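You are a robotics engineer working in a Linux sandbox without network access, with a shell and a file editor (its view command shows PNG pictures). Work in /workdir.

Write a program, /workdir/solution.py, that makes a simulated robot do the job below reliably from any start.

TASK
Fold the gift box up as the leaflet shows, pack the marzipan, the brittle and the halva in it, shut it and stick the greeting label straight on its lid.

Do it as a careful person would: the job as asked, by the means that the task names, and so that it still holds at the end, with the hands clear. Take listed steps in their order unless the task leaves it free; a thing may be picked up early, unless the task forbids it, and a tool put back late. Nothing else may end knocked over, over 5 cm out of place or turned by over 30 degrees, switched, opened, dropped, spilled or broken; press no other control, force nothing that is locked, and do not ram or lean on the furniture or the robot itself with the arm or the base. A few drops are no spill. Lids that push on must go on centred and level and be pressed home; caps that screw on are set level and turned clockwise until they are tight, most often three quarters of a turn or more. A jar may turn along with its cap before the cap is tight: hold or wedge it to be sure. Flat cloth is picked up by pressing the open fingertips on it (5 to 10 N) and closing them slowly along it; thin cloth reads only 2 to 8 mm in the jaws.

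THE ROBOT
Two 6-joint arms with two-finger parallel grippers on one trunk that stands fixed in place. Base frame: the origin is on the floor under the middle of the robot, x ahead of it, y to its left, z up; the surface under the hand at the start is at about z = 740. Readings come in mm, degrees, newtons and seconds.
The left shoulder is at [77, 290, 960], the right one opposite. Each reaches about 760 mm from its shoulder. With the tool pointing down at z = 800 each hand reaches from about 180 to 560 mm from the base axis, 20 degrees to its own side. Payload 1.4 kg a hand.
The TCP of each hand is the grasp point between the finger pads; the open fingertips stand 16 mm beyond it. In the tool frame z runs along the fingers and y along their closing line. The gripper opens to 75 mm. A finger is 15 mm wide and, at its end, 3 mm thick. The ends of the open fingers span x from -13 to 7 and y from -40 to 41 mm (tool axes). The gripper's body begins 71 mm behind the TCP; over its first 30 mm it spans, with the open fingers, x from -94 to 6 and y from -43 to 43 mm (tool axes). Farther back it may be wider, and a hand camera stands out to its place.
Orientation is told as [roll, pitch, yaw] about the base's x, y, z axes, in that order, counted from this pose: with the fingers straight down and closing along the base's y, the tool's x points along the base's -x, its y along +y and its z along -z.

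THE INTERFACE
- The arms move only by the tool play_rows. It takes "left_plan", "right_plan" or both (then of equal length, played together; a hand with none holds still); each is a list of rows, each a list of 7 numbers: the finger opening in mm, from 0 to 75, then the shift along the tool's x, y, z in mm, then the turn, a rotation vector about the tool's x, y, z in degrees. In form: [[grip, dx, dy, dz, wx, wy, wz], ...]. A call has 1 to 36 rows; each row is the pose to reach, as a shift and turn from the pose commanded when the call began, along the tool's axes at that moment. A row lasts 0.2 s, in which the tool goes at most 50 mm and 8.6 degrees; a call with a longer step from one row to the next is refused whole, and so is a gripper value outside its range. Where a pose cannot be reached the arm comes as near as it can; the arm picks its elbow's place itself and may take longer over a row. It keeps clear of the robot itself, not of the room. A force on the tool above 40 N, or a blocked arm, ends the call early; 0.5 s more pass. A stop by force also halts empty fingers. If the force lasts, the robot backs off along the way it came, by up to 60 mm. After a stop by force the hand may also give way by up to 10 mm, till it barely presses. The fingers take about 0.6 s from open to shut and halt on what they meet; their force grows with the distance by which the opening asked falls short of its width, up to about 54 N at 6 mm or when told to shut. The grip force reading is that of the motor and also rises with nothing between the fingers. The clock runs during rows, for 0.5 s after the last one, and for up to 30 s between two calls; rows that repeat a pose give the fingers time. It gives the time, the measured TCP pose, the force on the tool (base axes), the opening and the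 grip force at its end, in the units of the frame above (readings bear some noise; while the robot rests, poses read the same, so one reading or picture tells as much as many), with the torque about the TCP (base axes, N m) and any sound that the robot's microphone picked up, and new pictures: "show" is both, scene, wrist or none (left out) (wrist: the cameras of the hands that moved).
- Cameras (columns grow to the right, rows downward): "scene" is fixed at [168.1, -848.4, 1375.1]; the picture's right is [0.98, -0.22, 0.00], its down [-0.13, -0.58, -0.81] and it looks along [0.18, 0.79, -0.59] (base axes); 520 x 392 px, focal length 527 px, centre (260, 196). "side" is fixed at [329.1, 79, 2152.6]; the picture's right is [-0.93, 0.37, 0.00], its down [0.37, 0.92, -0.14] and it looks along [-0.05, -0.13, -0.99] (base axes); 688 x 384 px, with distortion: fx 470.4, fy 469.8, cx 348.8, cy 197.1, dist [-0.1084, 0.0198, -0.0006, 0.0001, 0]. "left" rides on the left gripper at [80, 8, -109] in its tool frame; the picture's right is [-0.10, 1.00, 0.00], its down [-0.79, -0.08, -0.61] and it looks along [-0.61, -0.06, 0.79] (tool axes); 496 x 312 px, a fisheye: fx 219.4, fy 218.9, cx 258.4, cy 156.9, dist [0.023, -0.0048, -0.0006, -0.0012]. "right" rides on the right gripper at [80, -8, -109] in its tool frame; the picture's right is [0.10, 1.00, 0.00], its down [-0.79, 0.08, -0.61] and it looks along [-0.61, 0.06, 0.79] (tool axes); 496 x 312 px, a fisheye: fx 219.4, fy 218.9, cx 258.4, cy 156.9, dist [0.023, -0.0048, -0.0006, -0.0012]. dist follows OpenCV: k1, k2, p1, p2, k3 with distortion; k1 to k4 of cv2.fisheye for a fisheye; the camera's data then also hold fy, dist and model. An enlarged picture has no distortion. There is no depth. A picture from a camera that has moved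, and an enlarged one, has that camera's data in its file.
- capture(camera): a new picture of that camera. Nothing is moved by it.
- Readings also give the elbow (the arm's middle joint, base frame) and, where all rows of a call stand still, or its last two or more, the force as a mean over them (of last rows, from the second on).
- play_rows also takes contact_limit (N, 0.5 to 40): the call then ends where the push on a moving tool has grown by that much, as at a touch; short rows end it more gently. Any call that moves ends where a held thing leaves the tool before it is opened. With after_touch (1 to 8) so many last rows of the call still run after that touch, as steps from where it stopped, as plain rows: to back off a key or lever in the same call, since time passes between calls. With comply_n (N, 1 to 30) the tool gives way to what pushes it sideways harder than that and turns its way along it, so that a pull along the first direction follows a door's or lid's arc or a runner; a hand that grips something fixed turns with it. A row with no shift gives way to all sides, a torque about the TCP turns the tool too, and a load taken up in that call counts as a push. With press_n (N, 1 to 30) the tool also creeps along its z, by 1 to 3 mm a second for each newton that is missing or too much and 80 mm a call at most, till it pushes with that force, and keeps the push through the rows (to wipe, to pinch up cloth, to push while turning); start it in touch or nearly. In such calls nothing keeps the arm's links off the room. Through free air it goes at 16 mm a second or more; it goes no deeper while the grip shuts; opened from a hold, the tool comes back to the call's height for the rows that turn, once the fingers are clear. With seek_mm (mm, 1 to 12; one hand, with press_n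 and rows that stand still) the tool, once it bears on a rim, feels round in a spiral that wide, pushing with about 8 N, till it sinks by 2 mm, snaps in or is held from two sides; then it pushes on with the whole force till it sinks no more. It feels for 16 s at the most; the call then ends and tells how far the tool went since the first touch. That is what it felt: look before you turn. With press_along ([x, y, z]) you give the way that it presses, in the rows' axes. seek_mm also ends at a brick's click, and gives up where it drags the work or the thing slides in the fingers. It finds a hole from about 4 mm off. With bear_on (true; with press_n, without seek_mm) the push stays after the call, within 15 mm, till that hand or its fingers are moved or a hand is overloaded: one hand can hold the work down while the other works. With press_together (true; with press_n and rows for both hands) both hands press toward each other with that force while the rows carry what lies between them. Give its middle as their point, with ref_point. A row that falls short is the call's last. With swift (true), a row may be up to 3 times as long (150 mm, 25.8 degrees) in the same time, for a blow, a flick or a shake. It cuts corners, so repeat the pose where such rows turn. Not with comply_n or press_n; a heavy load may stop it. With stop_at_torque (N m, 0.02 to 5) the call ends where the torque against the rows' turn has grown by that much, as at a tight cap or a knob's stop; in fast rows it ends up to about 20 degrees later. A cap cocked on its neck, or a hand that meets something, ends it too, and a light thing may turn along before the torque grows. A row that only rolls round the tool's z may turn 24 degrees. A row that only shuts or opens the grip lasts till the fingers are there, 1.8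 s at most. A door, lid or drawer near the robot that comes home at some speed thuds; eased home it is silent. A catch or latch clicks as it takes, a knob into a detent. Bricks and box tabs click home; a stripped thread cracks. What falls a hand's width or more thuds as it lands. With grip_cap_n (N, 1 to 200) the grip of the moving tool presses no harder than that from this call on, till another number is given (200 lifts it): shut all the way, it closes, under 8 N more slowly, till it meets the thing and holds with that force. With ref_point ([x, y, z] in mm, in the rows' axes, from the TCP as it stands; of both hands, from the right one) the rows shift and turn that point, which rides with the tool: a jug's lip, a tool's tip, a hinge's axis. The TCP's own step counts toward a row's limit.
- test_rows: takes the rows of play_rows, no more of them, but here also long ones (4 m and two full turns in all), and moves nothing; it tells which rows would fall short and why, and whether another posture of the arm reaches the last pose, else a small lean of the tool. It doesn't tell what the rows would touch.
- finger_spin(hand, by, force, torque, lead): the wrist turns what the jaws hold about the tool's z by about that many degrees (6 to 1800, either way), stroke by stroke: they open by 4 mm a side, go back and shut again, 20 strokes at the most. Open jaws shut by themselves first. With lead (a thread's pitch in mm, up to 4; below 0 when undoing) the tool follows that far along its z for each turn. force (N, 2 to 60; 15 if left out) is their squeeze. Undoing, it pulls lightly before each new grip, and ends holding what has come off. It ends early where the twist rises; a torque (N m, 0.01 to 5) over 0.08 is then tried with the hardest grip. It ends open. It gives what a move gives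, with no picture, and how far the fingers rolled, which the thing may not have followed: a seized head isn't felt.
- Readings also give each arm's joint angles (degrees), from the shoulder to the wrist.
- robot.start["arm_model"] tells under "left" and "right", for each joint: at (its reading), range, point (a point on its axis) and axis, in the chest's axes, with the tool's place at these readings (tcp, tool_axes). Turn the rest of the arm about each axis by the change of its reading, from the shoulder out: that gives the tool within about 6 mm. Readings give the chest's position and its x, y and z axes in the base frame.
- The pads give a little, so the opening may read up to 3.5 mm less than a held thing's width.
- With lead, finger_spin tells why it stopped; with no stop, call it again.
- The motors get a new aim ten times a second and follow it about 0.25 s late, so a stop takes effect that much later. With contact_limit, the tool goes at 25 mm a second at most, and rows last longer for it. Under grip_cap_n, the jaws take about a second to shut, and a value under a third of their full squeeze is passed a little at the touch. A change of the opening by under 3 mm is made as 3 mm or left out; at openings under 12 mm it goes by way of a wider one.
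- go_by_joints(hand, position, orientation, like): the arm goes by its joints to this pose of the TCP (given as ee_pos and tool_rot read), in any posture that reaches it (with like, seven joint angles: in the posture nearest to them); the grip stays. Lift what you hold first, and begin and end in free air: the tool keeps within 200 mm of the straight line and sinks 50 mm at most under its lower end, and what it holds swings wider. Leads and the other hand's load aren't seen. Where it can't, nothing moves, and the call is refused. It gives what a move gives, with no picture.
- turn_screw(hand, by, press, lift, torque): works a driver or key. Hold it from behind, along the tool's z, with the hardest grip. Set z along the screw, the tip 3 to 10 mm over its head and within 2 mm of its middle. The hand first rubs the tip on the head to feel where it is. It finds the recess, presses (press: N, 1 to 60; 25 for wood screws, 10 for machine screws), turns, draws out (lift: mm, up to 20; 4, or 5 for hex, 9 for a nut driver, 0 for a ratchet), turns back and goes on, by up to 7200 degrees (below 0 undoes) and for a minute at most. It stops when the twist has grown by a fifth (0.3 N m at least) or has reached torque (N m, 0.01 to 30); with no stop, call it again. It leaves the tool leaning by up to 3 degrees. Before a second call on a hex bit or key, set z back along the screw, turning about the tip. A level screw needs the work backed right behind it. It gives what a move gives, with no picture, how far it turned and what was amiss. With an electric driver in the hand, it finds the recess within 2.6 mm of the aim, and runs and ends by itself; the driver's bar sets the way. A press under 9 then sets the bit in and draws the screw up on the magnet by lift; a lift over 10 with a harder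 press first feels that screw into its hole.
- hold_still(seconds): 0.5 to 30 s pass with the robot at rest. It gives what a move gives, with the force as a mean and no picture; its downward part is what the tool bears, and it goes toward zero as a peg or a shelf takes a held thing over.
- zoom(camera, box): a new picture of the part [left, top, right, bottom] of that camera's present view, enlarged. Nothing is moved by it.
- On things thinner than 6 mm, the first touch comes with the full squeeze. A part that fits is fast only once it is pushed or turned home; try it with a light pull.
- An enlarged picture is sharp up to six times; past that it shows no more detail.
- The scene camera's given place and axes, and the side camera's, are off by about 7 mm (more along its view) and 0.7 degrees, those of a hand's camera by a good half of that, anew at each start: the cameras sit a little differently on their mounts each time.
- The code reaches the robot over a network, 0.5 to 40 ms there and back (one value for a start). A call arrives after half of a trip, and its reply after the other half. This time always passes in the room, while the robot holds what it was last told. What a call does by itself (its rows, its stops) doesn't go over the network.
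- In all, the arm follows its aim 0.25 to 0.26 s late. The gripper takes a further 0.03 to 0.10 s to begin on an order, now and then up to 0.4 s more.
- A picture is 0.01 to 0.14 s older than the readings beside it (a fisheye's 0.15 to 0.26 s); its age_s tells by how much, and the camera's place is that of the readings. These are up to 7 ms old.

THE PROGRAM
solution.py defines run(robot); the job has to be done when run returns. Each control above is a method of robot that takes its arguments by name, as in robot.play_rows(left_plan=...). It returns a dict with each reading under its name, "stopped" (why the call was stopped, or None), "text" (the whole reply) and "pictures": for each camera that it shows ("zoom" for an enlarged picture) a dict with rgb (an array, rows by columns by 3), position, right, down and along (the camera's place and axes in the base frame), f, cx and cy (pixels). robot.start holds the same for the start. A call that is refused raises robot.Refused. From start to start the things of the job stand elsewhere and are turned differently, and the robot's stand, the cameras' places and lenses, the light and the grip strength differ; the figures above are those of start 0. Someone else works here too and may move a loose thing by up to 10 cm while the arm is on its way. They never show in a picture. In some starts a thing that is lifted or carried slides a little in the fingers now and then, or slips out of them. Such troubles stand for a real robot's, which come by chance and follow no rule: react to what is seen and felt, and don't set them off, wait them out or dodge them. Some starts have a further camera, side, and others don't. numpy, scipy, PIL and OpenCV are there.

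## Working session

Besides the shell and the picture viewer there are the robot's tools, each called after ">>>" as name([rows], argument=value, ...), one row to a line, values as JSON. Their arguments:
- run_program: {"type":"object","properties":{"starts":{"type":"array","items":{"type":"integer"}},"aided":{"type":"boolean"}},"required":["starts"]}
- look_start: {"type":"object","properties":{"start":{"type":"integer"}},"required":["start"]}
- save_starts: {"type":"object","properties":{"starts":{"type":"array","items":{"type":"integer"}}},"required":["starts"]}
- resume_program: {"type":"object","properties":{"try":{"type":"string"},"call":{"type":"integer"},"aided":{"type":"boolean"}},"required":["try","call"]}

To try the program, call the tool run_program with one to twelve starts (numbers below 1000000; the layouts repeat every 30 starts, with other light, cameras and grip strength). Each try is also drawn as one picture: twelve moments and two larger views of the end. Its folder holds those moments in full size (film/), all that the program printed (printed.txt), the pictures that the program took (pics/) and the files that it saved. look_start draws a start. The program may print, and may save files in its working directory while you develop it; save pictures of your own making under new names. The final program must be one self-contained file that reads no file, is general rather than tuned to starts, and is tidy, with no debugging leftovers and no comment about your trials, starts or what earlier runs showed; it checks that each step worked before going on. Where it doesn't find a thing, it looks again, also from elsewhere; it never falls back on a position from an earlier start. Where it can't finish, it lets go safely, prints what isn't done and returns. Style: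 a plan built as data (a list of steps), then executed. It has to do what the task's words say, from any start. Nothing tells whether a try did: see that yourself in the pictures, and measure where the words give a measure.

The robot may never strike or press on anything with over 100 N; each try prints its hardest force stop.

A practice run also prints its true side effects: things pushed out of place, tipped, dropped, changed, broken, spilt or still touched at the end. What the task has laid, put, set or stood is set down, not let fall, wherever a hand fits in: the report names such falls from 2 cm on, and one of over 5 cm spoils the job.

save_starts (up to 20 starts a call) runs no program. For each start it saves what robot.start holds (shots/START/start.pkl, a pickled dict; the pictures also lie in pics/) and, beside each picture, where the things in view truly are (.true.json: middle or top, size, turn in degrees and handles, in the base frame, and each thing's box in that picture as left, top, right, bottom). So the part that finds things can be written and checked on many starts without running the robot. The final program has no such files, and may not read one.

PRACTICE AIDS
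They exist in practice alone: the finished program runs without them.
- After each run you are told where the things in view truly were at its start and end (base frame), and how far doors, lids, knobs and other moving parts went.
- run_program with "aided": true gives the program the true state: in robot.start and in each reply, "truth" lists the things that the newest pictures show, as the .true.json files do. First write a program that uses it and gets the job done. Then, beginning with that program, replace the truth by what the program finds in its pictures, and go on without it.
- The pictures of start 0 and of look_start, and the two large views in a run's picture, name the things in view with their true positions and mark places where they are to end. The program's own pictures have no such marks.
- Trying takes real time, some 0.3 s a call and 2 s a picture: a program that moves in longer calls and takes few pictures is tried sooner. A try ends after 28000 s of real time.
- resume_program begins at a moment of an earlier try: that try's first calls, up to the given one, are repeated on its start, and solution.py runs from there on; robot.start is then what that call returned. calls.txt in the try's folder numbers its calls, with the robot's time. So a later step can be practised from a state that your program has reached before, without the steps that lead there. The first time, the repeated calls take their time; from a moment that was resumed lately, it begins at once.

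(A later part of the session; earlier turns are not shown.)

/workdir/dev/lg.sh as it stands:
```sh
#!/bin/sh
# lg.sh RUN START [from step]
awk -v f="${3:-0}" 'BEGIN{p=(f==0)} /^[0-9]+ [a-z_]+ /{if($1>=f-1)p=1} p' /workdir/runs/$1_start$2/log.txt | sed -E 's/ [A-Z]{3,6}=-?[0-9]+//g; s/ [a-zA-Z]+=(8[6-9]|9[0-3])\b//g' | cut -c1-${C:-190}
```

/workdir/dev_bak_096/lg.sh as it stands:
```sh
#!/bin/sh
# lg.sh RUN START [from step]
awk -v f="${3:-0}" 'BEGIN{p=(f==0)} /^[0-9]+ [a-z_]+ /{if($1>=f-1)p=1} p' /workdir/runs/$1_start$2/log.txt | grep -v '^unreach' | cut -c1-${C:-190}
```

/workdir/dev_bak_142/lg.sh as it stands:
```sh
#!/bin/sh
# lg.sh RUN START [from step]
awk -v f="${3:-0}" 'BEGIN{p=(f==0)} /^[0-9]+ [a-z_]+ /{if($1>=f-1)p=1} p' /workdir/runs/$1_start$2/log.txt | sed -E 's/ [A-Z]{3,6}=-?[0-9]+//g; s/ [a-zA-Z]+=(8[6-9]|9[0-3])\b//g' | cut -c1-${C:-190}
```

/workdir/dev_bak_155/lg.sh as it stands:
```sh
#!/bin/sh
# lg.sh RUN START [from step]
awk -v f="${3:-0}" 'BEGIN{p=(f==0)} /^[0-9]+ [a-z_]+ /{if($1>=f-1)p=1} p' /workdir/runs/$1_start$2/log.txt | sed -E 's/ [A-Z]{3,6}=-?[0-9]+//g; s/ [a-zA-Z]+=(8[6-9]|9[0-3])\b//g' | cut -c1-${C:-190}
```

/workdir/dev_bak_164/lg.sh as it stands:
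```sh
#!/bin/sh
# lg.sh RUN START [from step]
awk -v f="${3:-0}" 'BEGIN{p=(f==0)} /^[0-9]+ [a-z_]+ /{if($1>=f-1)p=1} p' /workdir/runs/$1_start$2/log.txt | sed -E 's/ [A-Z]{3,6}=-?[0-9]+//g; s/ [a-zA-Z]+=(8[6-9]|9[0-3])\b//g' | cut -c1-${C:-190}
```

```bash
cd /workdir && cat dev/core.py dev/mot.py
```

```text
S=dict(left=1,right=-1); LR=dict(left='L',right='R'); OTHER=dict(left='right',right='left')
OPEN=75; TABLE=740.; CARD_Z=741.5
CREASE=.0138
class Trouble(Exception):
    """A step did not go as planned."""
def sincos(a): return np.sin(np.radians(a)),np.cos(np.radians(a))
def axes(z,x):
    z=np.array(z,float)/np.linalg.norm(z); x=np.array(x,float); x=x-z*(x@z); x/=np.linalg.norm(x)
    return np.stack([x,np.cross(z,x),z],1)
def hand(h,lean,pitch=0,yaw=0):
    """Tool axes: leaning outward, pitched (below 0 the fingers point ahead), and turned so that the camera goes outward."""
    return Rx(-S[h]*lean)@Ry(pitch)@Rz(-S[h]*yaw)@R0
def up(T,z): return planar(0,0,0,z)@T
def back_off(T,d): return T@planar(0,0,0,-d)
def yaw_of(T): return np.degrees(np.arctan2(T[1,0],T[0,0]))
def finger_points(gap):
    z=np.linspace(15,-50,27); edge=np.interp(-z,[-15,-6,15,30,40,43],[-4,-14,-35,-55,-75,-94]); thick=np.interp(-z,[-15,0,12,30,50],[3,5.3,7.6,15,24])
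    P=np.vstack([np.c_[edge,0*z+3,z],np.c_[0*z+6,thick,z]])+[0,gap/2,0]
    return np.vstack([P,P*[1,-1,1]])
def touch(F,panel,R,spot,side=-1,gap=0):
    """The tool's pose with its tip at a spot of a panel and the fingers just touching the outer (-1) or inner (1) face."""
    T=at([*spot,0],F[:3,:3].T@R); P=tf(T,finger_points(gap))
    T[2,3]+=side*(HALF_T-(P[outside(panel,P)<.5,2]*side).min())
    return F@T
class Core:
    def __init__(s,robot):
        s.robot=robot; s.bot=Bot(robot); s.arm=s.bot.arm; s.B=planar(350,-30,0,CARD_Z); s.ang={n:0. for n in NAMES}
        s.frame={}; s.packed={}; s.calibrated=False; s.label=None; s.sweets={}; s.locked=set(); s.labelled=False; s.holding=set(); s.error=(8,3.5)
    def move(s,**k): return s.bot.move(**k)
    def view(s,camera):
        p=s.robot.capture(camera=camera)['pictures'][camera]; hands=[(a.pose(),a.gap,h==camera) for h,a in s.arm.items()]
        if camera not in H: return View(p,camT(p),hands,None,(8,.8))
        a=s.arm[camera]; return View(p,a.camera(p),hands,tf(a.pose(),TIP),s.error)
    def look(s,*hs,scan={},moved=None,must=True):
        """Finds the box afresh with these hands' cameras; scan: hinges that have been worked, with the range they may be in."""
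        views=[s.view(h) for h in hs]; moved=moved or ((3,3,1) if s.holding else (10,10,3))
        spread={n:2. for n in NAMES if s.ang[n]>5}; spread.update({n:12. for n in scan})
        def fit(B,reaches):
            f=Fit(views,B,s.ang).refine(spread,moved,reaches)
            for n,(low,high) in scan.items(): f.scan(n,low,high)
            return f.refine({**spread,**{n:5. for n in scan}},(3,3,1),(6,4,2.5)) if scan else f
        f=fit(s.B,(14,8,5,3,2.5))
        if f.share<.8 and must:
            f=max([f]+[fit(B,(20,12,8,5,3,2.5)) for B in search(views,s.B,s.ang,24 if s.holding else 120,10 if s.holding else 35,3)],key=Fit.score)
        s.seen(hs,f)
        if not f.sound():
            if must: raise Trouble('the box is not to be made out')
            return f
        s.frame={h:E@inv(s.B)@f.B for h,E in s.frame.items()}|{h:E@f.B for h,E in zip(hs,f.shifts)}; s.B,s.ang=f.B,f.ang
        return f
    def seen(s,hs,f): pass
    def shift_box(s,place): s.frame={h:E@inv(s.B)@place for h,E in s.frame.items()}; s.B=place
    def home_pose(s,h,spot=(-25,160,185)):
        """Where a hand waits beside the box and looks at it, not too close to its own shoulder."""
        T=s.B@at(np.multiply(spot,[1,S[h],1]),hand(h,15,0,75))
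        T[0,3]=max(T[0,3],77+np.sqrt(max(0,255**2-(S[h]*T[1,3]-290)**2)))
        return T
    def home(s,*hs):
        s.move(mm=35,deg=7,hold=2,**{h:(s.home_pose(h),None if h in s.bot.carrying else OPEN) for h in hs})
        for h in hs:
            if s.arm[h].lost: s.bot.resync(h)
    def park(s,h): s.move(mm=35,deg=7,**{h:s.home_pose(h,(-25,235,190))})
    def survey(s,**scan):
        free=[h for h in H if h not in s.holding]; s.home(*free)
        return s.look(*free,scan=scan)
    def aim(s,grip=0,**poses):
        """Goes to these poses (box frame, the last near the work) and measures there how the box lies for each hand."""
        s.move(mm=35,deg=7,hold=2,**{h:[(s.frame[h]@T,grip) for T in Ts] for h,Ts in poses.items()})
        s.look(*poses,must=False)
    def hold(s,h,spot,R,force=11,gap=0):
        """Pins the card to the table with the fingertips."""
        T=at(spot,R)
        if h in s.holding: s.holding.remove(h); s.move(mm=25,**{h:[s.arm[h].goal,up(s.arm[h].goal,30)]})
        else: s.move(mm=35,deg=7,**{h:(s.frame[h]@up(T,110),gap)})
        s.aim(gap,**{h:[up(T,30)]}); T=s.frame[h]@T
        s.move(mm=8,hold=2,**{h:[(up(T,10),gap),(T,gap),(T,gap,[0,0,-6])]}); e=s.bot.err(h)[2]; T=up(T,e)
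        s.move(mm=8,**{h:[(up(T,2),gap,[0,0,-6]),(T,gap,[0,0,-force])]}); s.holding.add(h); print('   hold',round(e,1),round(s.bot.err(h)[2],1),ints(s.bot.r[h+'_wrist_force']))
    def let_go(s,h):
        if h in s.holding:
            T=s.arm[h].goal; s.holding.remove(h); gap=s.arm[h].grip or 30*(s.arm[h].gap>1)
            s.move(mm=25,kw=dict(grip_cap_n=200),**{h:[T,(T,gap),(T,gap),back_off(T,15),up(back_off(T,70),50)]})
    def stroke(s,h,panel,keys,spot,side=-1,push=1.,gap=0):
        """Waypoints (box frame) that swing a panel through keys of (angle, lean, pitch, yaw), with the force its crease takes."""
        keys=np.c_[keys,np.broadcast_to(spot,(len(keys),2))]; p=PANELS[panel]; way=[]; width=np.ptp(p['poly']@p['axis'][:2])
        for t in np.linspace(0,len(keys)-1,int(np.abs(np.diff(keys[:,0])).sum()/9)+2):
            a,*turn,x,y=[np.interp(t,range(len(keys)),k) for k in keys.T]; F=frames({**s.ang,panel:a})[panel]
            radius=np.linalg.norm(np.cross([x,y,0]-p['piv'],p['axis'])); bend=max(0,min(a-s.ang[panel],max(.45*a,15))) if side<0 else -15
            way.append((touch(F,panel,hand(h,*turn),(x,y),side,gap),gap,F[:3,2]*push*CREASE*width*bend/radius))
        return way[:1]*2+way
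    def follow(s,ways,**k):
        return s.move(**{'mm':10,**k},**{h:[(s.frame[h]@w[0],w[1],s.frame[h][:3,:3]@(w[2] if len(w)>2 else np.zeros(3))) for w in way] for h,way in ways.items()})
    def insist(s,h,T,gap,force,most=22):
        """Pushes ever harder along a waypoint's force, till the fingertips have got there."""
        along=force/np.linalg.norm(force)
        for push in np.arange(np.linalg.norm(force)+3,most,3):
            s.follow({h:[(T,gap,along*push)]},hold=3); print('   insist',round(push),ints(s.bot.err(h)),ints(s.bot.r[h+'_wrist_force']))
            if s.frame[h][:3,:3]@along@s.bot.err(h)>-2: return
    def expect(s,ok,otherwise):
        if not ok: raise Trouble(otherwise)
    def gripping(s,what,*hs): s.expect(min(s.arm[h].gap for h in hs)>.8,what+' is not in the jaws')
    def wait(s,seconds): s.bot.take(s.robot.hold_still(seconds=seconds))
    # ---- finding the blank and calibrating the arms on it
    def find_blank(s):
        views=[s.view(c) for c in s.robot.start['pictures']]
        fits=[Fit(views,B,s.ang).refine({},(15,15,5),(24,16,10,6,4,2.5)) for B in search(views,planar(350,-30,0,CARD_Z),s.ang,220,45,2)]
        f=max(fits,key=Fit.score)
        if not f.sound(): raise Trouble('the blank is not to be made out')
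        s.B=f.B; s.frame={h:s.B for h in H}; s.least_x=s.B[0,3]-65-.9*abs(yaw_of(s.B))
    def calibrate(s):
        """Looks at the flat blank from several postures and fits each arm's joint offsets and camera mount."""
        x,y=np.clip(s.B[0,3]+50,340,420),s.B[1,3]*.7; shots={h:[] for h in H}
        s.move(mm=35,deg=7,**{h:T_(a.pose()[:3,:3],np.r_[a.pose()[:2,3],max(a.pose()[2,3],950)]) for h,a in s.arm.items()})
        for dx,dy,z,*turn in ((-20,150,930,10,0,0),(20,120,870,0,-25,-20),(-30,170,860,48,5,0),(30,180,875,30,-25,25),(-40,150,885,20,-5,85),(10,165,845,20,0,10)):
            s.move(mm=35,deg=7,hold=3,**{h:(T_(hand(h,*turn),[x+dx,y+S[h]*dy,z]),OPEN) for h in H})
            for h,a in s.arm.items():
                v=s.view(h); f=Fit([v],s.B,s.ang).refine({},(.01,.01,.01),(26,18,12,8,5,3,2.5))
                if f.sound(): shots[h].append((a.q.copy(),a.bend(a.q,a.lag())-a.off,inv(a.K.fk(a.q))@camT(v.p),inv(f.shifts[0]@s.B)@v.C,np.abs(a.qc-a.q),v.p))
        if min(map(len,shots.values()))<4: raise Trouble('too few views of the blank')
        mounts={h:fit_mount([t[5] for t in shots[h]],shots[h][0][2],OPEN) for h in H}
        def misses(x):
            out=[]
            for h,own in zip(H,x[3:].reshape(2,12)):
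                out.append(np.linalg.cholesky(mounts[h][1]).T@(own[6:]-mounts[h][0]))
                for q,bend,X,C,_,_ in shots[h]:
                    model=s.arm[h].K.fk(q+bend+own[:6]); true=s.B@planar(*x[:3])@C@inv(X@delta(own[6:]))
                    out.append(np.r_[tf(true,TIP)-tf(model,TIP),logR(true[:3,:3]@model[:3,:3].T)*4])
            return np.ravel(out)*2
        own=np.r_[1/np.array([1,1.2,1.2,2,1.5,2]),np.zeros(6)]
        x,r,_=robust_fit(misses,np.r_[np.zeros(9),mounts['left'][0],np.zeros(6),mounts['right'][0]],2,3,np.r_[1/6,1/6,1,own,own])
        if np.percentile(np.abs(r),90)>14: raise Trouble('the views of the blank disagree')
        for h,own in zip(H,x[3:].reshape(2,12)):
            a=s.arm[h]; a.off,a.mount=own[:6],own[6:]; a.goal=a.pose(); a.dead=(DEAD+np.median([t[4] for t in shots[h]],0))/2
        s.B=s.B@planar(*x[:3]); s.frame={h:s.B for h in H}; s.error=(4,1.2); s.calibrated=True
H=('left','right')
DEAD=np.array([.34,1.2,.93,.74,.72,.62])
LASH=np.array([.18,.08,.05,.08,.08,.16])
STIFF=np.radians([75,70,70,10,10,10.])
FLEX=np.array([0,.02,.01,.6,.38,.3])
TIP=np.array([1.,0,16]); PALM=np.array([6.,0,-66])
def grav(K,q):
    T,p,a=K.chain(q)
    tau=np.zeros(6)
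    for c,m,l in (((p[1]+p[2])/2,1.5,2),((p[2]+p[3])/2,1.,3),(p[4],.8,5),(tf(T,[-40,0,-110]),1.,6)):
        tau[:l]+=np.sum(a[:l]*np.cross((c-p[:l])/1000,[0,0,-9.8*m]),1)
    return tau
# The hand as balls (tool frame: middle and radius), for keeping it clear of the robot's crossbeam and shoulders.
BALLS=np.array([(x,side*y,z,r) for x,y,z,r in ((88,6,-122,30),(-6,45,-52,37),(-78,34,-59,46),(2,39,3,25),(-47,0,-189,54)) for side in (1,-1)])
def body_room(T):
    x,y,z=tf(T,BALLS[:,:3]).T; y=np.abs(y)
    def beyond(*d): return np.linalg.norm(np.maximum(d,0),axis=0)+np.minimum(np.max(d,0),0)
    return (np.minimum(beyond(x-149,np.abs(z-827)-24,y-418),beyond(np.hypot(x-36,y-290)-57,z-990))-BALLS[:,3]).min()
def shun_body(T,room=6):
    """The pose tilted about the fingertips, by 20 degrees at most, till it is clear of the robot."""
    for _ in range(20):
        if body_room(T)>room: break
        slope=np.array([body_room(at(tf(T,TIP),rv(e)@T[:3,:3]))-body_room(T) for e in np.eye(3)])
        T=at(tf(T,TIP),rv(slope/(np.linalg.norm(slope)+1e-6))@T[:3,:3])
    return T
class Arm:
    bearing=TIP
    def __init__(s,h,r,model):
        s.h=h; s.K=Kin(model); s.off=np.zeros(6); s.mount=np.zeros(6); s.dead=DEAD.copy()
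        s.q=joints(r,h); s.read(r); s.qc=s.q.copy(); s.cmd=s.K.fk(s.q); s.grip=min(75,r[h+'_finger_gap']); s.load=np.zeros(6); s.goal=s.pose(); s.F=np.zeros(3); s.lost=False
    def read(s,r):
        s.q=s.K.ik(pose(r,s.h),joints(r,s.h))[0]; s.gap=r[s.h+'_finger_gap']
    def lag(s): return np.clip((s.qc-s.load-s.q)/(.7*s.dead),-1,1)
    def bend(s,q,lag): return s.off+FLEX*grav(s.K,q)-LASH*lag
    def pose(s): return s.K.fk(s.q+s.bend(s.q,s.lag()))
    def camera(s,p): return s.pose()@inv(s.K.fk(s.q))@camT(p)@delta(s.mount)
    def rows(s,way):
        warned=0; out=[]; q=s.q.copy(); lag=s.lag()
        for T,g,F in way:
            qt,err=s.K.ik(T,q+s.off,spare=3.5)
            if err>3 and not warned: warned=1; print('unreachable',s.h,T[:3,3],R2rpy(T[:3,:3]),qt,err)
            if err>12: raise Trouble('the %s hand cannot reach its work'%s.h)
            qn=qt-s.bend(qt,0)
            lag=np.clip(lag+(qn+LASH*lag-q)/.15,-1,1)
            q=qn+LASH*lag
            _,p,a=s.K.chain(q)
            load=np.sum(a*np.cross((tf(T,s.bearing)-p)/1000,F),1)/STIFF
            qc=np.clip(q+lag*s.dead+load,s.K.rng[:,0]+.3,s.K.rng[:,1]-.3)
            out.append((shun_body(s.K.fk(qc)),g,qc,load))
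        return out
def apart(A,B):
    """The distance and the angle between two poses."""
    return np.array([np.linalg.norm(A[:3,3]-B[:3,3]),np.linalg.norm(logR(A[:3,:3].T@B[:3,:3]))])
def as_row(start,T,grip):
    D=inv(start)@T
    return [float(x) for x in (np.clip(grip,0,75),*D[:3,3],*logR(D[:3,:3]))]
SHORTFALL=' hand out of reach, approached as far as the arm can'
class Bot:
    """Moves the arms along ways of (pose, opening, force), and keeps track of what they were last told."""
    def __init__(s,robot):
        s.robot=robot; s.r=robot.start; s.heard=[]; s.carrying={}
        s.arm={h:Arm(h,s.r,s.r['arm_model'][h]) for h in H}
    def take(s,r):
        s.r=r; s.heard+=re.findall(r'\w+',str(r.get('heard','')))
        for a in s.arm.values(): a.read(r)
        return r
    def resync(s,h):
        """After a stop the commanded pose is known only roughly. This sets it anew; the hand must be in free air."""
        a=s.arm[h]; pose={'position':a.cmd[:3,3].tolist(),'orientation':R2rpy(a.cmd[:3,:3]).tolist()}
        s.take(s.robot.go_by_joints(hand=h,like=s.r[h+'_joint angles'],**pose)); a.lost=False
    def play(s,ways,patience=5,**kw):
        n=max(len(v) for v in ways.values()); ways={h:v+[v[-1]]*(n-len(v)) for h,v in ways.items()}
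        rows={h:s.arm[h].rows(v) for h,v in ways.items()}; fine={h:[(s.arm[h].cmd,)] for h in ways}; source=[0]
        for i in range(n):
            m=int(np.ceil(max(1e-3,*(max(apart(fine[h][-1][0],rows[h][i][0])/[49,8.4]) for h in ways)))); source+=[i]*m
            for h in ways: fine[h]+=[(interp(fine[h][-1][0],rows[h][i][0],(k+1)/m),)+rows[h][i][1:] for k in range(m)]
        for k in range(1,len(source),36):
            r=s.take(s.robot.play_rows(**{h+'_plan':[as_row(s.arm[h].cmd,T,g) for T,g,_,_ in v[k:k+36]] for h,v in fine.items()},**kw))
            hitch=r['stopped'] or ' '.join(r.get(h+SHORTFALL,'') for h in ways).strip()
            ended=re.search(r'row (\d+)',hitch); row=min(len(source)-1,k+(int(ended[1])-1 if ended else 35))
            for h,v in fine.items():
                a=s.arm[h]; a.cmd,a.grip,a.qc,a.load=v[row]; a.goal=ways[h][source[row]][0]
                short=re.search(r'short by (\S+) mm and (\S+) deg',r.get(h+SHORTFALL,''))
                if short:
                    part=np.array(short.groups(),float)@[1,3]/(apart(a.cmd,v[row-1][0])@[1,3]+.1)
                    a.cmd=interp(a.cmd,v[row-1][0],min(1,part)); a.lost=True
            if not hitch: continue
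            print('   HITCH',hitch[:90],*[ints(s.arm[h].goal[:3,3]) for h in ways],*[f'F{ints(r[h+"_wrist_force"])}' for h in H])
            if r['stopped']:
                kept={h:[(a.goal,a.grip,a.F)] for h,a in s.arm.items()}
                s.halted()
                if patience and ('left the tool' in hitch and not s.carrying or not any(h+' hand' in hitch for h in ways)):
                    return s.play({**kept,**{h:v[source[row]:] for h,v in ways.items()}},patience-1,**kw)
            elif patience:
                rest=[i for i in range(source[row],n) if any(apart(v[i][0],v[source[row]][0])@[1,3]>4 or v[i][1]!=s.arm[h].grip for h,v in ways.items())]
                return s.play({h:v[rest[0]:] for h,v in ways.items()},patience-1,**kw) if rest else r
            for a in s.arm.values(): a.goal=a.pose(); a.F=np.zeros(3); a.lost=True
            raise Trouble(hitch)
        return s.r
    def move(s,mm=20,deg=5,hold=0,kw={},**tg):
        """each target: pose or (pose, grip[, force])"""
        legs={}
        for h,Ts in tg.items():
            if not isinstance(Ts,list): Ts=[Ts]
            a=s.arm[h]; A=a.goal; g0=a.grip; F0=a.F; v=[]
            for T in Ts:
                T=T if isinstance(T,tuple) else (T,)
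                B=T[0]; g1=T[1] if len(T)>1 and T[1] is not None else g0; F1=np.array(T[2],float) if len(T)>2 else np.zeros(3)
                n=int(max(1,np.ceil(np.linalg.norm(A[:3,3]-B[:3,3])/mm),np.ceil(np.linalg.norm(logR(A[:3,:3].T@B[:3,:3]))/deg),np.ceil(np.linalg.norm(F1-F0)/3)))
                v+=[(interp(A,B,t),g0+(g1-g0)*t,F0+(F1-F0)*t) for t in np.arange(1,n+1)/n]
                A,g0,F0=B,g1,F1
            legs[h]=v+[v[-1]]*hold; a.F=F0
        return s.play(legs,**kw)
    def halted(s):
        for a in s.arm.values(): a.qc=a.q.copy(); a.cmd=a.K.fk(a.q); a.load=np.zeros(6)
    def err(s,h):
        a=s.arm[h]; return tf(a.pose(),TIP)-tf(a.goal,TIP)
def at(p,R,pt=TIP): return T_(R,np.asarray(p,float)-R@np.asarray(pt,float))
```

```bash
cd /workdir && cat dev/pack.py dev/lid.py dev/label.py dev/bars.py
```

```text
SLOT=dict(marzipan=(56,-13),brittle=(-51,13),halva=(5,0))
SWEET_GRIP=12; CAMERA=(80,0,-109)
class Pack(Sides):
    def spot(s,name):
        """Looks for a sweet with the left hand's camera, first where it was last seen. Returns how far it is from there."""
        v=s.view('left'); old=s.sweets[name]
        def fit(T):
            T,share,shown=fit_block(v,name,T,(12,12,5,.01,.01,10)); return T@planar(0,0,180*(T[:3,0]@old[:3,0]<0)),share*shown
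        T,score=fit(old)
        if score<.6:
            other,_=find_block(v,name,BOARD_Z-3,(old[0,3]-180,old[0,3]+180),(old[1,3]-180,old[1,3]+180))
            if other is not None: T,score=max((T,score),fit(other),key=lambda f:f[1])
        print('   spot',name,f'{score:.2f}',ints(T[:3,3]-old[:3,3]))
        if score<.42: return np.inf
        s.sweets[name]=T; return np.linalg.norm(T[:2,3]-old[:2,3])+np.linalg.norm(logR(T[:3,:3]@old[:3,:3].T))
    def sweet_grip(s,name):
        """The best way for the left hand to take a sweet, in the sweet's frame; the width between the jaws; and whether it can be packed so."""
        options=[]; length,width,_=SIZE[name]; place=s.sweets[name]
        for turn,pitch in product((0,180,90,270)[:4 if length<OPEN-12 else 2],(-32,-22,-42,-10,2,14)):
            for lean in (0,-7,7,-13,13):
                G=planar(0,0,turn)@at([-4,0,3.5+abs(lean)*.25],hand('left',lean,pitch)); T=place@G; fit=turn%180==0 and pitch<-20
                strain=s.strain('left',T,up(T,60))+2*max(0,min(165-tf(T,CAMERA)[0],440-tf(T,CAMERA)[1]))
                cost=1.5*abs(lean)+abs(pitch+32)*.4+strain+3*max(0,25-s.room([up(T,40)],60)[0])+25*(not fit)+turn%180/6
                options.append((cost,len(options),G,length if turn%180 else width,fit))
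                if strain<1: break
        return min(options)[2:]
    def shut(s,h,force):
        """Closes the jaws with no more than this force, and waits till they have come to rest."""
        s.move(hold=2,kw=dict(grip_cap_n=force),**{h:(s.arm[h].goal,0)})
        for _ in range(8):
            gap=s.arm[h].gap; s.bot.take(s.robot.hold_still(seconds=.5))
            if gap-s.arm[h].gap<.4: break
    def trimmed(s,h,T):
        """The pose to ask for so as to get to T, given how the hand now lies off its aim."""
        return T_(np.eye(3),-np.clip(s.bot.err(h),-7,7))@T
    def grasp(s,name):
        """Takes a sweet up from where it lies. Returns whether it can be packed as it is held."""
        h='left'
        for _ in range(5):
            G,width,fit=s.sweet_grip(name); gap=min(OPEN,width+28); s.travel(h,up(s.sweets[name]@G,80),gap); off=s.spot(name)
            if off==np.inf: s.sweets|=s.hunt(name)
            if off>40: continue
            s.move(mm=15,hold=2,**{h:up(s.sweets[name]@G,38)})
            if s.spot(name)<10: break
        else: raise Trouble('the %s is not to be made out'%name)
        T=s.trimmed(h,s.sweets[name]@G); s.move(mm=10,hold=1,**{h:[up(T,20),(T,gap),(T,min(gap,width+14))]}); s.shut(h,SWEET_GRIP); print('   gap',s.arm[h].gap,ints(R2rpy(G[:3,:3])),fit)
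        s.expect(abs(s.arm[h].gap-width)<5,'the %s is not in the jaws'%name)
        held=inv(s.arm[h].pose())@s.sweets.pop(name); middle=tf(held,[0,0,SIZE[name][2]/2])*[1,0,1]
        across=held[:3,np.argmax(np.abs(held[1,:3]))]; square=rv(np.degrees(np.cross(across,[0,np.sign(across[1]),0])))
        s.bot.carrying[h]=name,at(middle,square@held[:3,:3],[0,0,SIZE[name][2]/2]); s.move(mm=12,**{h:up(T,35)})
        return fit
    def lower(s,h,T):
        """Sets the carried sweet down, the hand going straight down to this pose."""
        s.move(mm=12,hold=2,**{h:up(T,70)}); T=s.trimmed(h,T)
        s.move(mm=12,**{h:[up(T,60),up(T,14)]}); s.move(mm=5,hold=2,**{h:(T,0,[0,0,-1])}); _,held=s.bot.carrying.pop(h); s.wait(.5)
        return s.arm[h].pose()@held
    def pick(s,name):
        """Takes a sweet. One that lies awkwardly is first laid beside the box, and taken again from there."""
        h='left'
        if h in s.bot.carrying or s.grasp(name): return
        held=s.bot.carrying[h][1]; T=min((s.frame[h]@planar(-15,182,turn,-HALF_T)@inv(held) for turn in (0,180)),key=lambda T:s.strain(h,T))
        s.travel(h,up(T,80),0,[slab(held,*SIZE[name][:2])],mm=25); T=s.lower(h,T); s.sweets[name]=planar(*T[:2,3],yaw_of(T),TABLE); s.release(h); s.grasp(name)
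    def check_load(s):
        """Feels whether a carried sweet is still in the jaws. If not, it is to be sought below the hand."""
        for h,(name,held) in list(s.bot.carrying.items()):
            s.shut(h,SWEET_GRIP); T=s.arm[h].pose()@held
            if s.arm[h].gap<SIZE[name][1]-6: s.sweets[name]=planar(*T[:2,3],yaw_of(T),BOARD_Z); s.bot.carrying.clear()
    def release(s,h):
        T=s.arm[h].goal; s.move(hold=3,kw=dict(grip_cap_n=200),**{h:(T,min(OPEN,s.arm[h].gap+8))}); s.move(mm=15,hold=2,**{h:[back_off(T,25),up(back_off(T,60),50)]})
    def pack(s,name):
        h='left'; length,width,height=SIZE[name]; y,lean=SLOT[name]; held=s.bot.carrying[h][1]
        if name=='halva': y=(s.packed['marzipan']-SIZE['marzipan'][1]/2+s.packed['brittle']+SIZE['brittle'][1]/2)/2
        def seat(held):
            R=hand(h,lean,-32); foot=tf(T_(R,[0,0,0])@held,corners((-length/2,-width/2,0),(length/2,width/2,0)))
            T=T_(R,[5,y,HALF_T]-np.r_[foot.mean(0)[:2],foot[:,2].min()]); T[0,3]-=max(0,tf(T,TIP)[0]-4)
            return T
        s.travel(h,s.frame[h]@planar(-25,0,0,100)@seat(held),0,[slab(held,length,width)],mm=25); s.look(h)
        s.expect(abs(s.arm[h].gap-width)<5,'the %s has slipped out'%name)
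        T,share,shown=fit_block(s.view(h),name,s.arm[h].pose()@held,(4,1,3,.5,4,2),(10,6,4,3)); print('   in hand',f'{share:.2f}',ints((inv(s.arm[h].pose()@held)@T)[:3,3]),ints(logR((inv(s.arm[h].pose()@held)@T)[:3,:3])))
        if share>.55: held=inv(s.arm[h].pose())@T
        T=s.frame[h]@seat(held); s.bot.carrying[h]=name,held; s.move(mm=12,**{h:up(T,95)})
        s.packed[name]=(inv(s.frame[h])@s.lower(h,T))[1,3]; s.release(h); s.lies(name)
WING_KEYS=[(0,45,0,0),(45,48,-6,0),(95,48,-26,0),(144,42,-46,0)]
class Lid(Pack):
    def tuck_grip(s,h,out=50,depth=38,**ang):
        """The tool's pose (box frame) with the tuck flap between the pads, the tips this deep below its edge."""
        return frames({**s.ang,**ang})['tuck']@at([300.6-depth,S[h]*out,0],Ry(90)@hand(h,15,0,90))
    def leave_tuck(s,h):
        if h in s.holding:
            s.holding.remove(h); s.follow({h:[(s.tuck_grip(h),44)]*3+[(s.tuck_grip(h,160,25),44)]},mm=20,kw=dict(grip_cap_n=200))
    def hold_tuck(s,h):
        """Takes the upright lid by its tuck flap."""
        s.leave_tuck(OTHER[h]); s.travel(OTHER[h],s.home_pose(OTHER[h]),0); s.travel(h,s.frame[h]@s.tuck_grip(h,150,25),44); s.look(h,scan=dict(lid=(-3,25)))
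        s.follow({h:[(s.tuck_grip(h),44),(s.tuck_grip(h),0)]},mm=15,hold=2,kw=dict(grip_cap_n=30)); s.gripping('the tuck flap',h)
        s.ang['lid']=0; s.follow({h:[(s.tuck_grip(h),0,[0,0,-3])]}); s.holding.add(h)
    def crease_wing(s,h):
        """Swings a wing of the lid far in, so that it stays square to the lid."""
        wing='wing'+LR[h]; spots=[(XL+78,S[h]*(YWING+r)) for r in (29,33,37,40)]; way=s.stroke(h,wing,[(s.ang[wing]-20,45,0,0)]+WING_KEYS[1:],spots)
        s.travel(h,s.frame[h]@at((30,S[h]*190,140),hand(h,45,-8)),0); s.look(h,must=False)
        s.follow({h:[(at((82,S[h]*170,143),hand(h,45,0)),0)]+way}); s.wait(7)
        leave=s.stroke(h,wing,[WING_KEYS[3],WING_KEYS[2],(62,*WING_KEYS[2][1:])],spots[3])
        s.follow({h:[w[:2] for w in leave]+[(back_off(leave[-1][0],70),0)]},mm=18)
        s.ang[wing]=85; s.look(h,scan={wing:(0,110)},must=False)
    def pin_box(s,h):
        """Presses the box on the table by the top of a side wall, clear of the lid."""
        T=at([-44,S[h]*96.5,65.5],hand(h,22,-15)); s.travel(h,s.frame[h]@up(back_off(T,40),10),0); s.look(h)
        s.follow({h:[(up(T,10),0),(T,0),(T,0,[0,0,-10])]},mm=8,hold=1); s.holding.add(h)
    def fold_tuck(s,h):
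        """Turns the tuck flap well past square, with the lid leaning back to leave the hand room."""
        def grip(lid,tuck): return s.tuck_grip(h,lid=lid,tuck=tuck),0,[.014*tuck,0,0]
        s.follow({h:[grip(-.27*a,a) for a in range(0,121,12)]},hold=1); s.wait(4)
        s.follow({h:[grip(*k)[:2] for k in ((-18,100),(0,80),(18,64),(3,64))]}); s.ang.update(lid=0,tuck=64); s.holding.remove(h)
        s.follow({h:[(s.tuck_grip(h),30)]*3+[(s.tuck_grip(h,60,-40),30)]},mm=20,kw=dict(grip_cap_n=200)); s.wait(.5)
    def shut_lid(s,h):
        """Pinches the tuck flap toward the lid, swings the lid down till the flap is inside the front wall, and presses it home."""
        def pinch(lid,tuck,r,pitch,spare=0):
            F=frames(dict(back=90,lid=lid,tuck=tuck)); front=tf(F['tuck'],[XT+r,S[h]*32,-HALF_T]); R=hand(h,0,pitch,90)
            gap=(tf(inv(F['lid']),front)[2]+HALF_T)/abs(R[:,1]@F['lid'][:3,2])+spare
            return at(front,R,[1,np.sign(-R[0,1])*gap/2,15]),gap,1.5*(tuck>50)*R[:,2]
        def press(lid,pitch,gap,force=0):
            R=hand(h,0,pitch,90)
            return at(tf(frames(dict(back=90,lid=lid))['lid'],[XT-40,S[h]*32,-HALF_T]),R,[1,np.sign(R[0,1])*gap/2,15]),gap,[0,0,-force]
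        first=pinch(0,s.ang['tuck']-20,40,-10,28); s.travel(h,s.frame[h]@planar(0,S[h]*40,0,8)@first[0],first[1]); s.look(h,must=False,scan=dict(lid=(-12,18))); lid=s.ang['lid']
        s.follow({h:[first]+[pinch(*k) for k in ((lid,70,40,-8,30),(lid,95,40,-4,30),(lid+2,114,42,0,30),(lid+4,116,43,0),(20,118,45,0))]},mm=8,hold=1); s.wait(1)
        s.follow({h:[pinch(*k) for k in ((32,118,45,-6),(46,118,45,-17),(58,118,44,-28),(66,118,42,-33),(73,117,38,-35))]},mm=8,hold=1); s.wait(.5)
        s.follow({h:[press(74,-28,38,2),press(74,-14,48,2),press(75,0,62,2),press(90,0,62,2),press(90,0,62,9)]},mm=6,hold=3); s.wait(6)
        s.follow({h:[press(90,0,62),(up(press(90,0,62)[0],60),62)]},mm=10); s.let_go(OTHER[h])
        s.ang.update(lid=90,tuck=90,wingL=90,wingR=90); s.survey(lid=(0,92)); s.expect(s.ang['lid']>84,'the lid is not shut')
LID_TOP=64.6; LID_MIDDLE=1.8; PINCHED=11; DROOP=5
class Label(Lid):
    def label_grip(s):
        """How the right hand can both take the label and lay it: the tool's pose at the pinched spot, with the label straight ahead."""
        def cost(G):
            take=s.label@planar(PINCHED-42.5,0,0)@T_(Ry(45),[0,0,0])@G; lay=s.B@T_(Ry(34),[-30,0,70])@G
            return sum(s.posture('right',T)[1] for T in (take,back_off(take,50),lay,up(lay,60)))
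        options=[(side,lean,at([0,0,0],Ry(-90)@hand('right',lean,0,side))) for side in (90,-90) for lean in range(-20,41,10)]
        return min(options,key=lambda o:10*cost(o[2])+abs(o[1])*.1+(o[0]<0))[2]
    def spot_label(s):
        """Looks for the label with the right hand's camera. Returns how far it is from where it was last seen."""
        v=s.view('right'); old=s.label; T,share,shown=fit_block(v,'label',old,(12,12,5,.01,.01,10))
        if share*shown<.6:
            T,share=find_label(v)
            if share<.5: return np.inf
        print('   label',f'{share:.2f} {shown:.2f}',ints(T[:3,3]-old[:3,3]))
        s.label=T; return np.linalg.norm(T[:2,3]-old[:2,3])+abs(yaw_of(inv(old)@T))
    def take_label(s):
        """Pinches the end of the label that stands over the feeder's edge, and peels it off."""
        h='right'; gap=36; s.let_go('left'); s.park('left')
        def pinch(x=0,z=0): return s.label@T_(Ry(45),[PINCHED-41+x,0,z])@s.pinch
        for _ in range(4):
            s.pinch=s.label_grip(); s.travel(h,back_off(pinch(0,15),70),gap); off=s.spot_label()
            if off==np.inf: s.label=s.hunt('label')['label']
            if off>40: continue
            s.move(mm=15,hold=2,**{h:back_off(pinch(),35)})
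            if s.spot_label()<10: break
        else: raise Trouble('the label is not to be made out')
        s.move(mm=10,hold=2,**{h:s.trimmed(h,pinch())}); s.shut(h,25); s.wait(1)
        s.move(mm=8,hold=2,**{h:[pinch(-6,8),pinch(-25,25),pinch(-45,75)]})
    def stick_label(s):
        """Holds the label over the lid till the left hand's camera sees it straight, lays it down from its far end and pins it."""
        h='right'; free=85-PINCHED; end=np.array([LID_MIDDLE+42.5,0,LID_TOP])
        def held(tilt,slope,rise=0):
            si,co=sincos(slope); return T_(Ry(tilt),end+[-free*co*(1-((tilt-slope)/170)**2),0,rise+free*si])@s.pinch
        tilt=next((a for a in (28,33,38) if s.in_reach(h,s.frame[h]@held(a,0))),44); F=s.frame[h]; slope=tilt+DROOP; print('   tilt',tilt)
        s.travel(h,F@held(tilt,slope,45),0,[np.array([(0,0,90.)])])
        s.travel('left',s.frame['left']@back_off(at([20,5,95],hand('left',32,0,90)),65),0)
        for _ in range(5):
            s.move(mm=10,hold=2,**{h:[F@held(tilt,slope,z) for z in (20,12)]}); s.look('left')
            L,share,shown=fit_block(s.view('left'),'label',s.frame['left']@at(end+[0,0,12],Ry(slope),[42.5,0,0]),(8,8,6,4,6,5),(22,14,8,4,3))
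            L=inv(s.frame['left'])@L; tip=tf(L,[42.5,0,0]); turn=np.degrees(np.arctan2(-L[0,1],L[1,1]))
            print(f'   {share:.2f} {shown:.2f}',tip-end,logR(L[:3,:3]),s.label_truth())
            s.expect(share*shown>.45,'the label is not in the jaws')
            if np.linalg.norm((tip-end-[0,0,12])*[1,1,.5])<2.2 and abs(turn)<1: break
            F=F@interp(np.eye(4),planar(*end[:2],0,end[2]+12)@inv(planar(*tip[:2],turn,tip[2])),.85)
        s.move(mm=5,hold=2,**{h:[F@held(tilt,a) for a in np.linspace(slope,10,5)]})
        P=at([18,8,LID_TOP],hand('left',35,0,90)); s.follow({'left':[(up(P,25),0),(P,0),(P,0,[0,0,-7])]},hold=3); s.holding={'left'}
        T=held(tilt,10); s.move(hold=4,kw=dict(grip_cap_n=200),**{h:(F@T,12)})
        s.move(mm=5,**{h:(F@planar(-28,0,0)@T,12)}); s.move(mm=20,**{h:[(F@planar(x,y,0,z)@T,12) for x,y,z in ((-40,-25,45),(-25,-140,80))]})
        s.travel(h,s.home_pose(h),OPEN)
    def smooth_label(s):
        """Presses the label on all along its length."""
        way=[]; s.holding=set()
        for x in np.linspace(36,-36,6):
            P=at([LID_MIDDLE+x,0,LID_TOP],hand('left',20,0,90)); way+=[(up(P,14),0),(P,0),(P,0,[0,0,-8]),(P,0,[0,0,-8]),(P,0),(up(P,14),0),(up(P,14),0)]
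        s.follow({'left':[(up(inv(s.frame['left'])@s.arm['left'].goal,14),0)]*2+way+[(up(P,60),0)]}); s.survey(); s.labelled=True
SIZE=dict(marzipan=(100,32,18),brittle=(75,42,17),halva=(60,46,18),label=(85,60,.2))
SWEETS=('marzipan','brittle','halva')
BOARD_Z=748.; LABEL_Z=815.
def colour_of(v,name):
    """How much each pixel looks like this thing, from 0 to 1."""
    r,g,b=np.log(v.smooth+6).transpose(2,0,1); red,blue=r-g,b-g
    if name=='label': return b/.8
    fit=dict(halva=(blue-red-.05)/.3,marzipan=np.minimum(red+blue-.08,red-.15)/.3,brittle=np.minimum(red-blue-.8,.45-red-blue)/.35)[name]
    return np.clip(fit,0,1)
def cuboid_edges(size):
    """Points on the edges of a block that stands on the origin, each with the normals of its two faces."""
    rows=[]; half=np.array(size)/2
    for along,a,b in (np.roll(np.eye(3),k,0) for k in range(3)):
        for n,m in ((a,b),(a,-b),(-a,b),(-a,-b)):
            rows+=[((n+m+t*along)*half+[0,0,half[2]],n,m,along) for t in np.linspace(-.85,.85,int(half@along/2))]
    return np.array(rows).transpose(1,0,2)
def fit_block(v,name,T,spread=(12,12,.01,.01,.01,10),reaches=(14,8,4,3)):
    """Moves a block onto its outline in the picture. Returns its pose, the share of the outline that fits, and the share in view."""
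    P,A,B,D=cuboid_edges(SIZE[name]); colour=colour_of(v,name); x=np.zeros(6)
    for reach in reaches:
        G=T@delta(x); sight=tf(inv(G),v.eye)-P; rim=((sight*A).sum(1)>0)!=((sight*B).sum(1)>0)
        u=v.px(tf(G,P)); n=(v.px(tf(G,P+D))-u)[:,::-1]*[1,-1]; n/=np.linalg.norm(n,axis=1)[:,None]+1e-9
        n*=np.sign(((v.px(tf(G,P+A+B))-u)*n).sum(1))[:,None]; use=rim&(sample(v.free,u[:,None])[:,0]>.99)
        if use.sum()<12: return G,0,0
        t=np.arange(-reach-3,reach+3.1,.5); line=u[use,None]+t[None,:,None]*n[use,None]; c,rgb=(np.nan_to_num(sample(m,line)) for m in (colour,v.smooth))
        step=np.linalg.norm(rgb[:,4:-8]-rgb[:,8:-4],axis=2); step/=np.linalg.norm(rgb[:,2:-10]+rgb[:,10:-2],axis=2)/2+20
        inside=np.clip(2*(np.max([c[:,:-12],c[:,2:-10],c[:,4:-8]],0)-c[:,12:]),0,1)
        off,top=peak(5*step*inside*np.exp(-.5*(t[6:-6]/reach)**2),t[6:-6]); goal=u[use]+off[:,None]*n[use]
        x,r,_=robust_fit(lambda x:((v.px(tf(T@delta(x),P[use]))-goal)*n[use]).sum(1)*(top>.15),x,max(.7,reach/4),2,2/np.array(spread))
    return T@delta(x),np.mean((top>.15)&(np.abs(r)<1.5)),use.sum()/rim.sum()
def find_block(v,name,z,x=(150,800),y=(-150,620)):
    """The likeliest pose of a thing that lies at this height, and how well it fits."""
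    length,width,height=SIZE[name]; grid=np.stack(np.meshgrid(np.arange(*x,2.),np.arange(*y,2.),z+height),-1)[:,:,0]
    ahead=(grid-v.eye)@v.C[:3,2]>.2*np.linalg.norm(grid-v.eye,axis=2)
    mask=(np.nan_to_num(sample(colour_of(v,name)*v.free,v.px(grid)))*ahead>.45).astype(np.uint8); found=[(None,0)]
    for outline in cv2.findContours(cv2.morphologyEx(mask,cv2.MORPH_CLOSE,np.ones((7,7))),cv2.RETR_EXTERNAL,cv2.CHAIN_APPROX_SIMPLE)[0]:
        centre,(a,b),turn=cv2.minAreaRect(outline*2)
        if .4<a*b/length/width<3:
            for yaw in (turn,turn+90):
                T,share,shown=fit_block(v,name,planar(centre[0]+x[0],centre[1]+y[0],yaw,z),(25,25,.01,.01,.01,20),(20,14,8,4,3)); found.append((T,share*shown))
    return max(found,key=lambda f:f[1])
def find_label(v):
    """The likeliest pose of the bright label on its dark feeder, and how well it fits."""
    x,y=np.meshgrid(np.arange(150,800,4.),np.arange(-720,0,4.)); grid=np.stack([x,y,0*x+LABEL_Z],-1); u=v.px(grid)
    shown=((grid-v.eye)@v.C[:3,2]>.2*np.linalg.norm(grid-v.eye,axis=2))&(sample(v.free,u)>.9); shown=shown.astype(np.float32)
    light=np.nan_to_num(sample(np.log(v.smooth.mean(2)+10),u))*shown; a,b=np.meshgrid(*[np.arange(-124,125,4.)]*2); best=(-1,)
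    def mean(image,mask): return cv2.filter2D(image,-1,(mask/mask.sum()).astype(np.float32),borderType=cv2.BORDER_CONSTANT)
    for yaw in range(-60,61,10):
        si,co=sincos(yaw); along,across=co*a+si*b,np.abs(co*b-si*a)
        label=(np.abs(along)<39)&(across<27); feeder=(along>-14)&(along<92)&(across<53)&((along>47)|(across>34))
        seen=[mean(shown,m)+1e-3 for m in (label,feeder)]; level=[mean(light,m)/n for m,n in zip((label,feeder),seen)]
        rough=[np.sqrt(np.maximum(0,mean(light**2,m)/n-l**2)) for m,n,l in zip((label,feeder),seen,level)]
        score=(level[0]-level[1]-rough[0]-rough[1])*seen[0]*seen[1]; k=np.argmax(score)
        best=max(best,(score.flat[k],x.flat[k],y.flat[k],yaw))
    T,share,shown=fit_block(v,'label',planar(*best[1:],LABEL_Z),reaches=(8,5,3,3))
    return T,share*shown*np.clip(best[0]/.15,0,1)
```

```bash
cd /workdir && C=200 dev/lg.sh 164 1 33 | grep -v "^   hold\|HEARD" | head -120
```

```text
32 pack brittle @ 284 386,1,5,0 innerR=99 topR=80
33 park right @ 285 386,1,5,0 innerR=99 topR=80
   spot halva 0.87 52,-14,-3
   spot halva 0.85 -1,0,2
   spot halva 0.80 -24,18,1
   spot halva 0.83 -1,-0,-0
   spot halva 0.85 2,-0,1
   gap 0.0 -8,-22,3 True
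pack the halva: the halva is not in the jaws
35 recover @ 309 386,1,5,0 innerL=96 innerR=99 topL=83 topR=80
36 park right @ 310 386,1,5,0 innerL=96 topL=83 topR=80
   spot halva 0.73 23,-11,-2
   spot halva 0.83 1,-0,2
   gap 0.0 -8,-22,3 True
pack the halva: the halva is not in the jaws
38 recover @ 329 386,1,5,0 innerL=96 innerR=99 topL=83 topR=80
39 park right @ 330 386,1,5,0 innerL=96 topL=83 topR=80
   spot halva 0.78 35,-5,-8
   spot halva 0.80 -13,-4,-0
   spot halva 0.73 1,-5,6
   spot halva 0.48 -1,1,3
   gap 59.6 0,-32,-90 False
   spot halva 0.72 7,7,-4
   spot halva 0.57 0,-1,0
   gap 46.6 -8,-22,3 True
40 pick halva @ 360 386,1,5,0 innerL=96 topL=83 topR=80
   in hand 0.60 2,0,0 0,2,-1
   lies 3,12,10,177,0 14
41 pack halva @ 371 386,1,5,0 innerL=96 topL=83 topR=80
42 hold_tuck left @ 376 386,1,5,0 innerR=99 topL=83 topR=80
43 crease_wing right @ 382 384,1,5,0 innerR=99 topL=83 topR=80
44 hold_tuck right @ 388 384,1,4,0 innerL=96 topL=83 topR=80
45 crease_wing left @ 394 370,-18,6,0 innerL=96 topL=83 topR=80 wingL=43
   tight way right -1
  look#50 r 512 0.75 d-8,17,0 wingR=81(88)
46 hold_tuck right @ 399 370,-18,5,0 innerL=96 topL=83 topR=80 wingL=43
47 crease_wing left @ 405 370,-18,6,0 innerL=96 topL=83 topR=80
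48 pin_box left @ 408 371,-18,6,0 innerL=96 topL=83
49 fold_tuck right @ 413 371,-22,5,0 innerL=96 topL=83 tuck=65
   HITCH stopped in row 12 (right hand): the held thing left the tool; the commanded pose is now th 330,-53,828 F0,3,4 F-1,0,2
   HITCH stopped in row 5 (right hand): the held thing left the tool; the commanded pose is now the 308,77,820 327,-53,818 F-0,1,3 F-1,-1,-0
   HITCH row 8 (row 8: the arm would meet the other arm; short by 1.0 mm and 4.0 degrees) 318,-54,832 F0,-1,14 F-4,-6,2
   HITCH row 1 (row 1: the arm would meet the other arm; short by 5.0 mm and 4.0 degrees) 318,-54,827 F0,0,13 F-4,-6,3
   HITCH row 1 (row 1: the arm would meet the other arm; short by 10.0 mm and 4.0 degrees) 317,-54,822 F1,-1,13 F-4,-4,2
   HITCH row 1 (row 1: the arm would meet the other arm; short by 14.0 mm and 4.0 degrees) 317,-54,817 F0,-0,14 F-3,-4,2
   HITCH row 1 (row 1: the arm would meet the other arm; short by 20.0 mm and 4.0 degrees) 316,-54,811 F0,-1,13 F-3,-5,2
   HITCH row 1 (row 1: the arm would meet the other arm; short by 29.0 mm and 5.0 degrees) 316,-54,811 F1,-0,12 F-3,-4,2
   HITCH row 1 (row 1: the arm would meet the other arm; short by 4.0 mm and 3.0 degrees) 316,-54,821 F1,-0,13 F-4,-5,2
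   HITCH row 1 (row 1: the arm would meet the other arm; short by 6.0 mm and 3.0 degrees) 315,-54,831 F1,0,12 F-4,-3,3
   HITCH row 1 (row 1: the arm would meet the other arm; short by 16.0 mm and 3.0 degrees) 315,-54,841 F1,-0,13 F-3,-4,2
shut the lid: the lid is not shut
  look#56 lr 805 0.75 d-7,-0,0 outerR=97(90)
51 recover @ 444 372,-22,5,0 innerL=96 innerR=99 topL=84 topR=80
  look#57 r 300 0.58 d-8,-1,-0 lid=2(73)
   HITCH row 8 (row 8: the arm would meet the other arm; short by 7.0 mm and 0.0 degrees) 416,-50,952 F-4,2,-1 F8,7,3
   HITCH row 1 (row 1: the arm would meet the other arm; short by 14.0 mm and 0.0 degrees) 412,-51,945 F-4,4,-2 F8,7,2
   HITCH row 1 (row 1: the arm would meet the other arm; short by 22.0 mm and 0.0 degrees) 408,-51,938 F-4,3,-1 F8,6,3
   HITCH row 1 (row 1: the arm would meet the other arm; short by 28.0 mm and 0.0 degrees) 404,-51,932 F-5,3,-1 F8,6,2
   HITCH row 1 (row 1: the arm would meet the other arm; short by 35.0 mm and 0.0 degrees) 400,-52,925 F-4,4,-1 F8,7,3
   HITCH row 1 (row 1: the arm would meet the other arm; short by 42.0 mm and 1.0 degrees) 396,-52,918 F-4,2,-1 F8,7,2
shut the lid: row 1 (row 1: the arm would meet the other arm; short by 42.0 mm and 1.0 degrees)
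```

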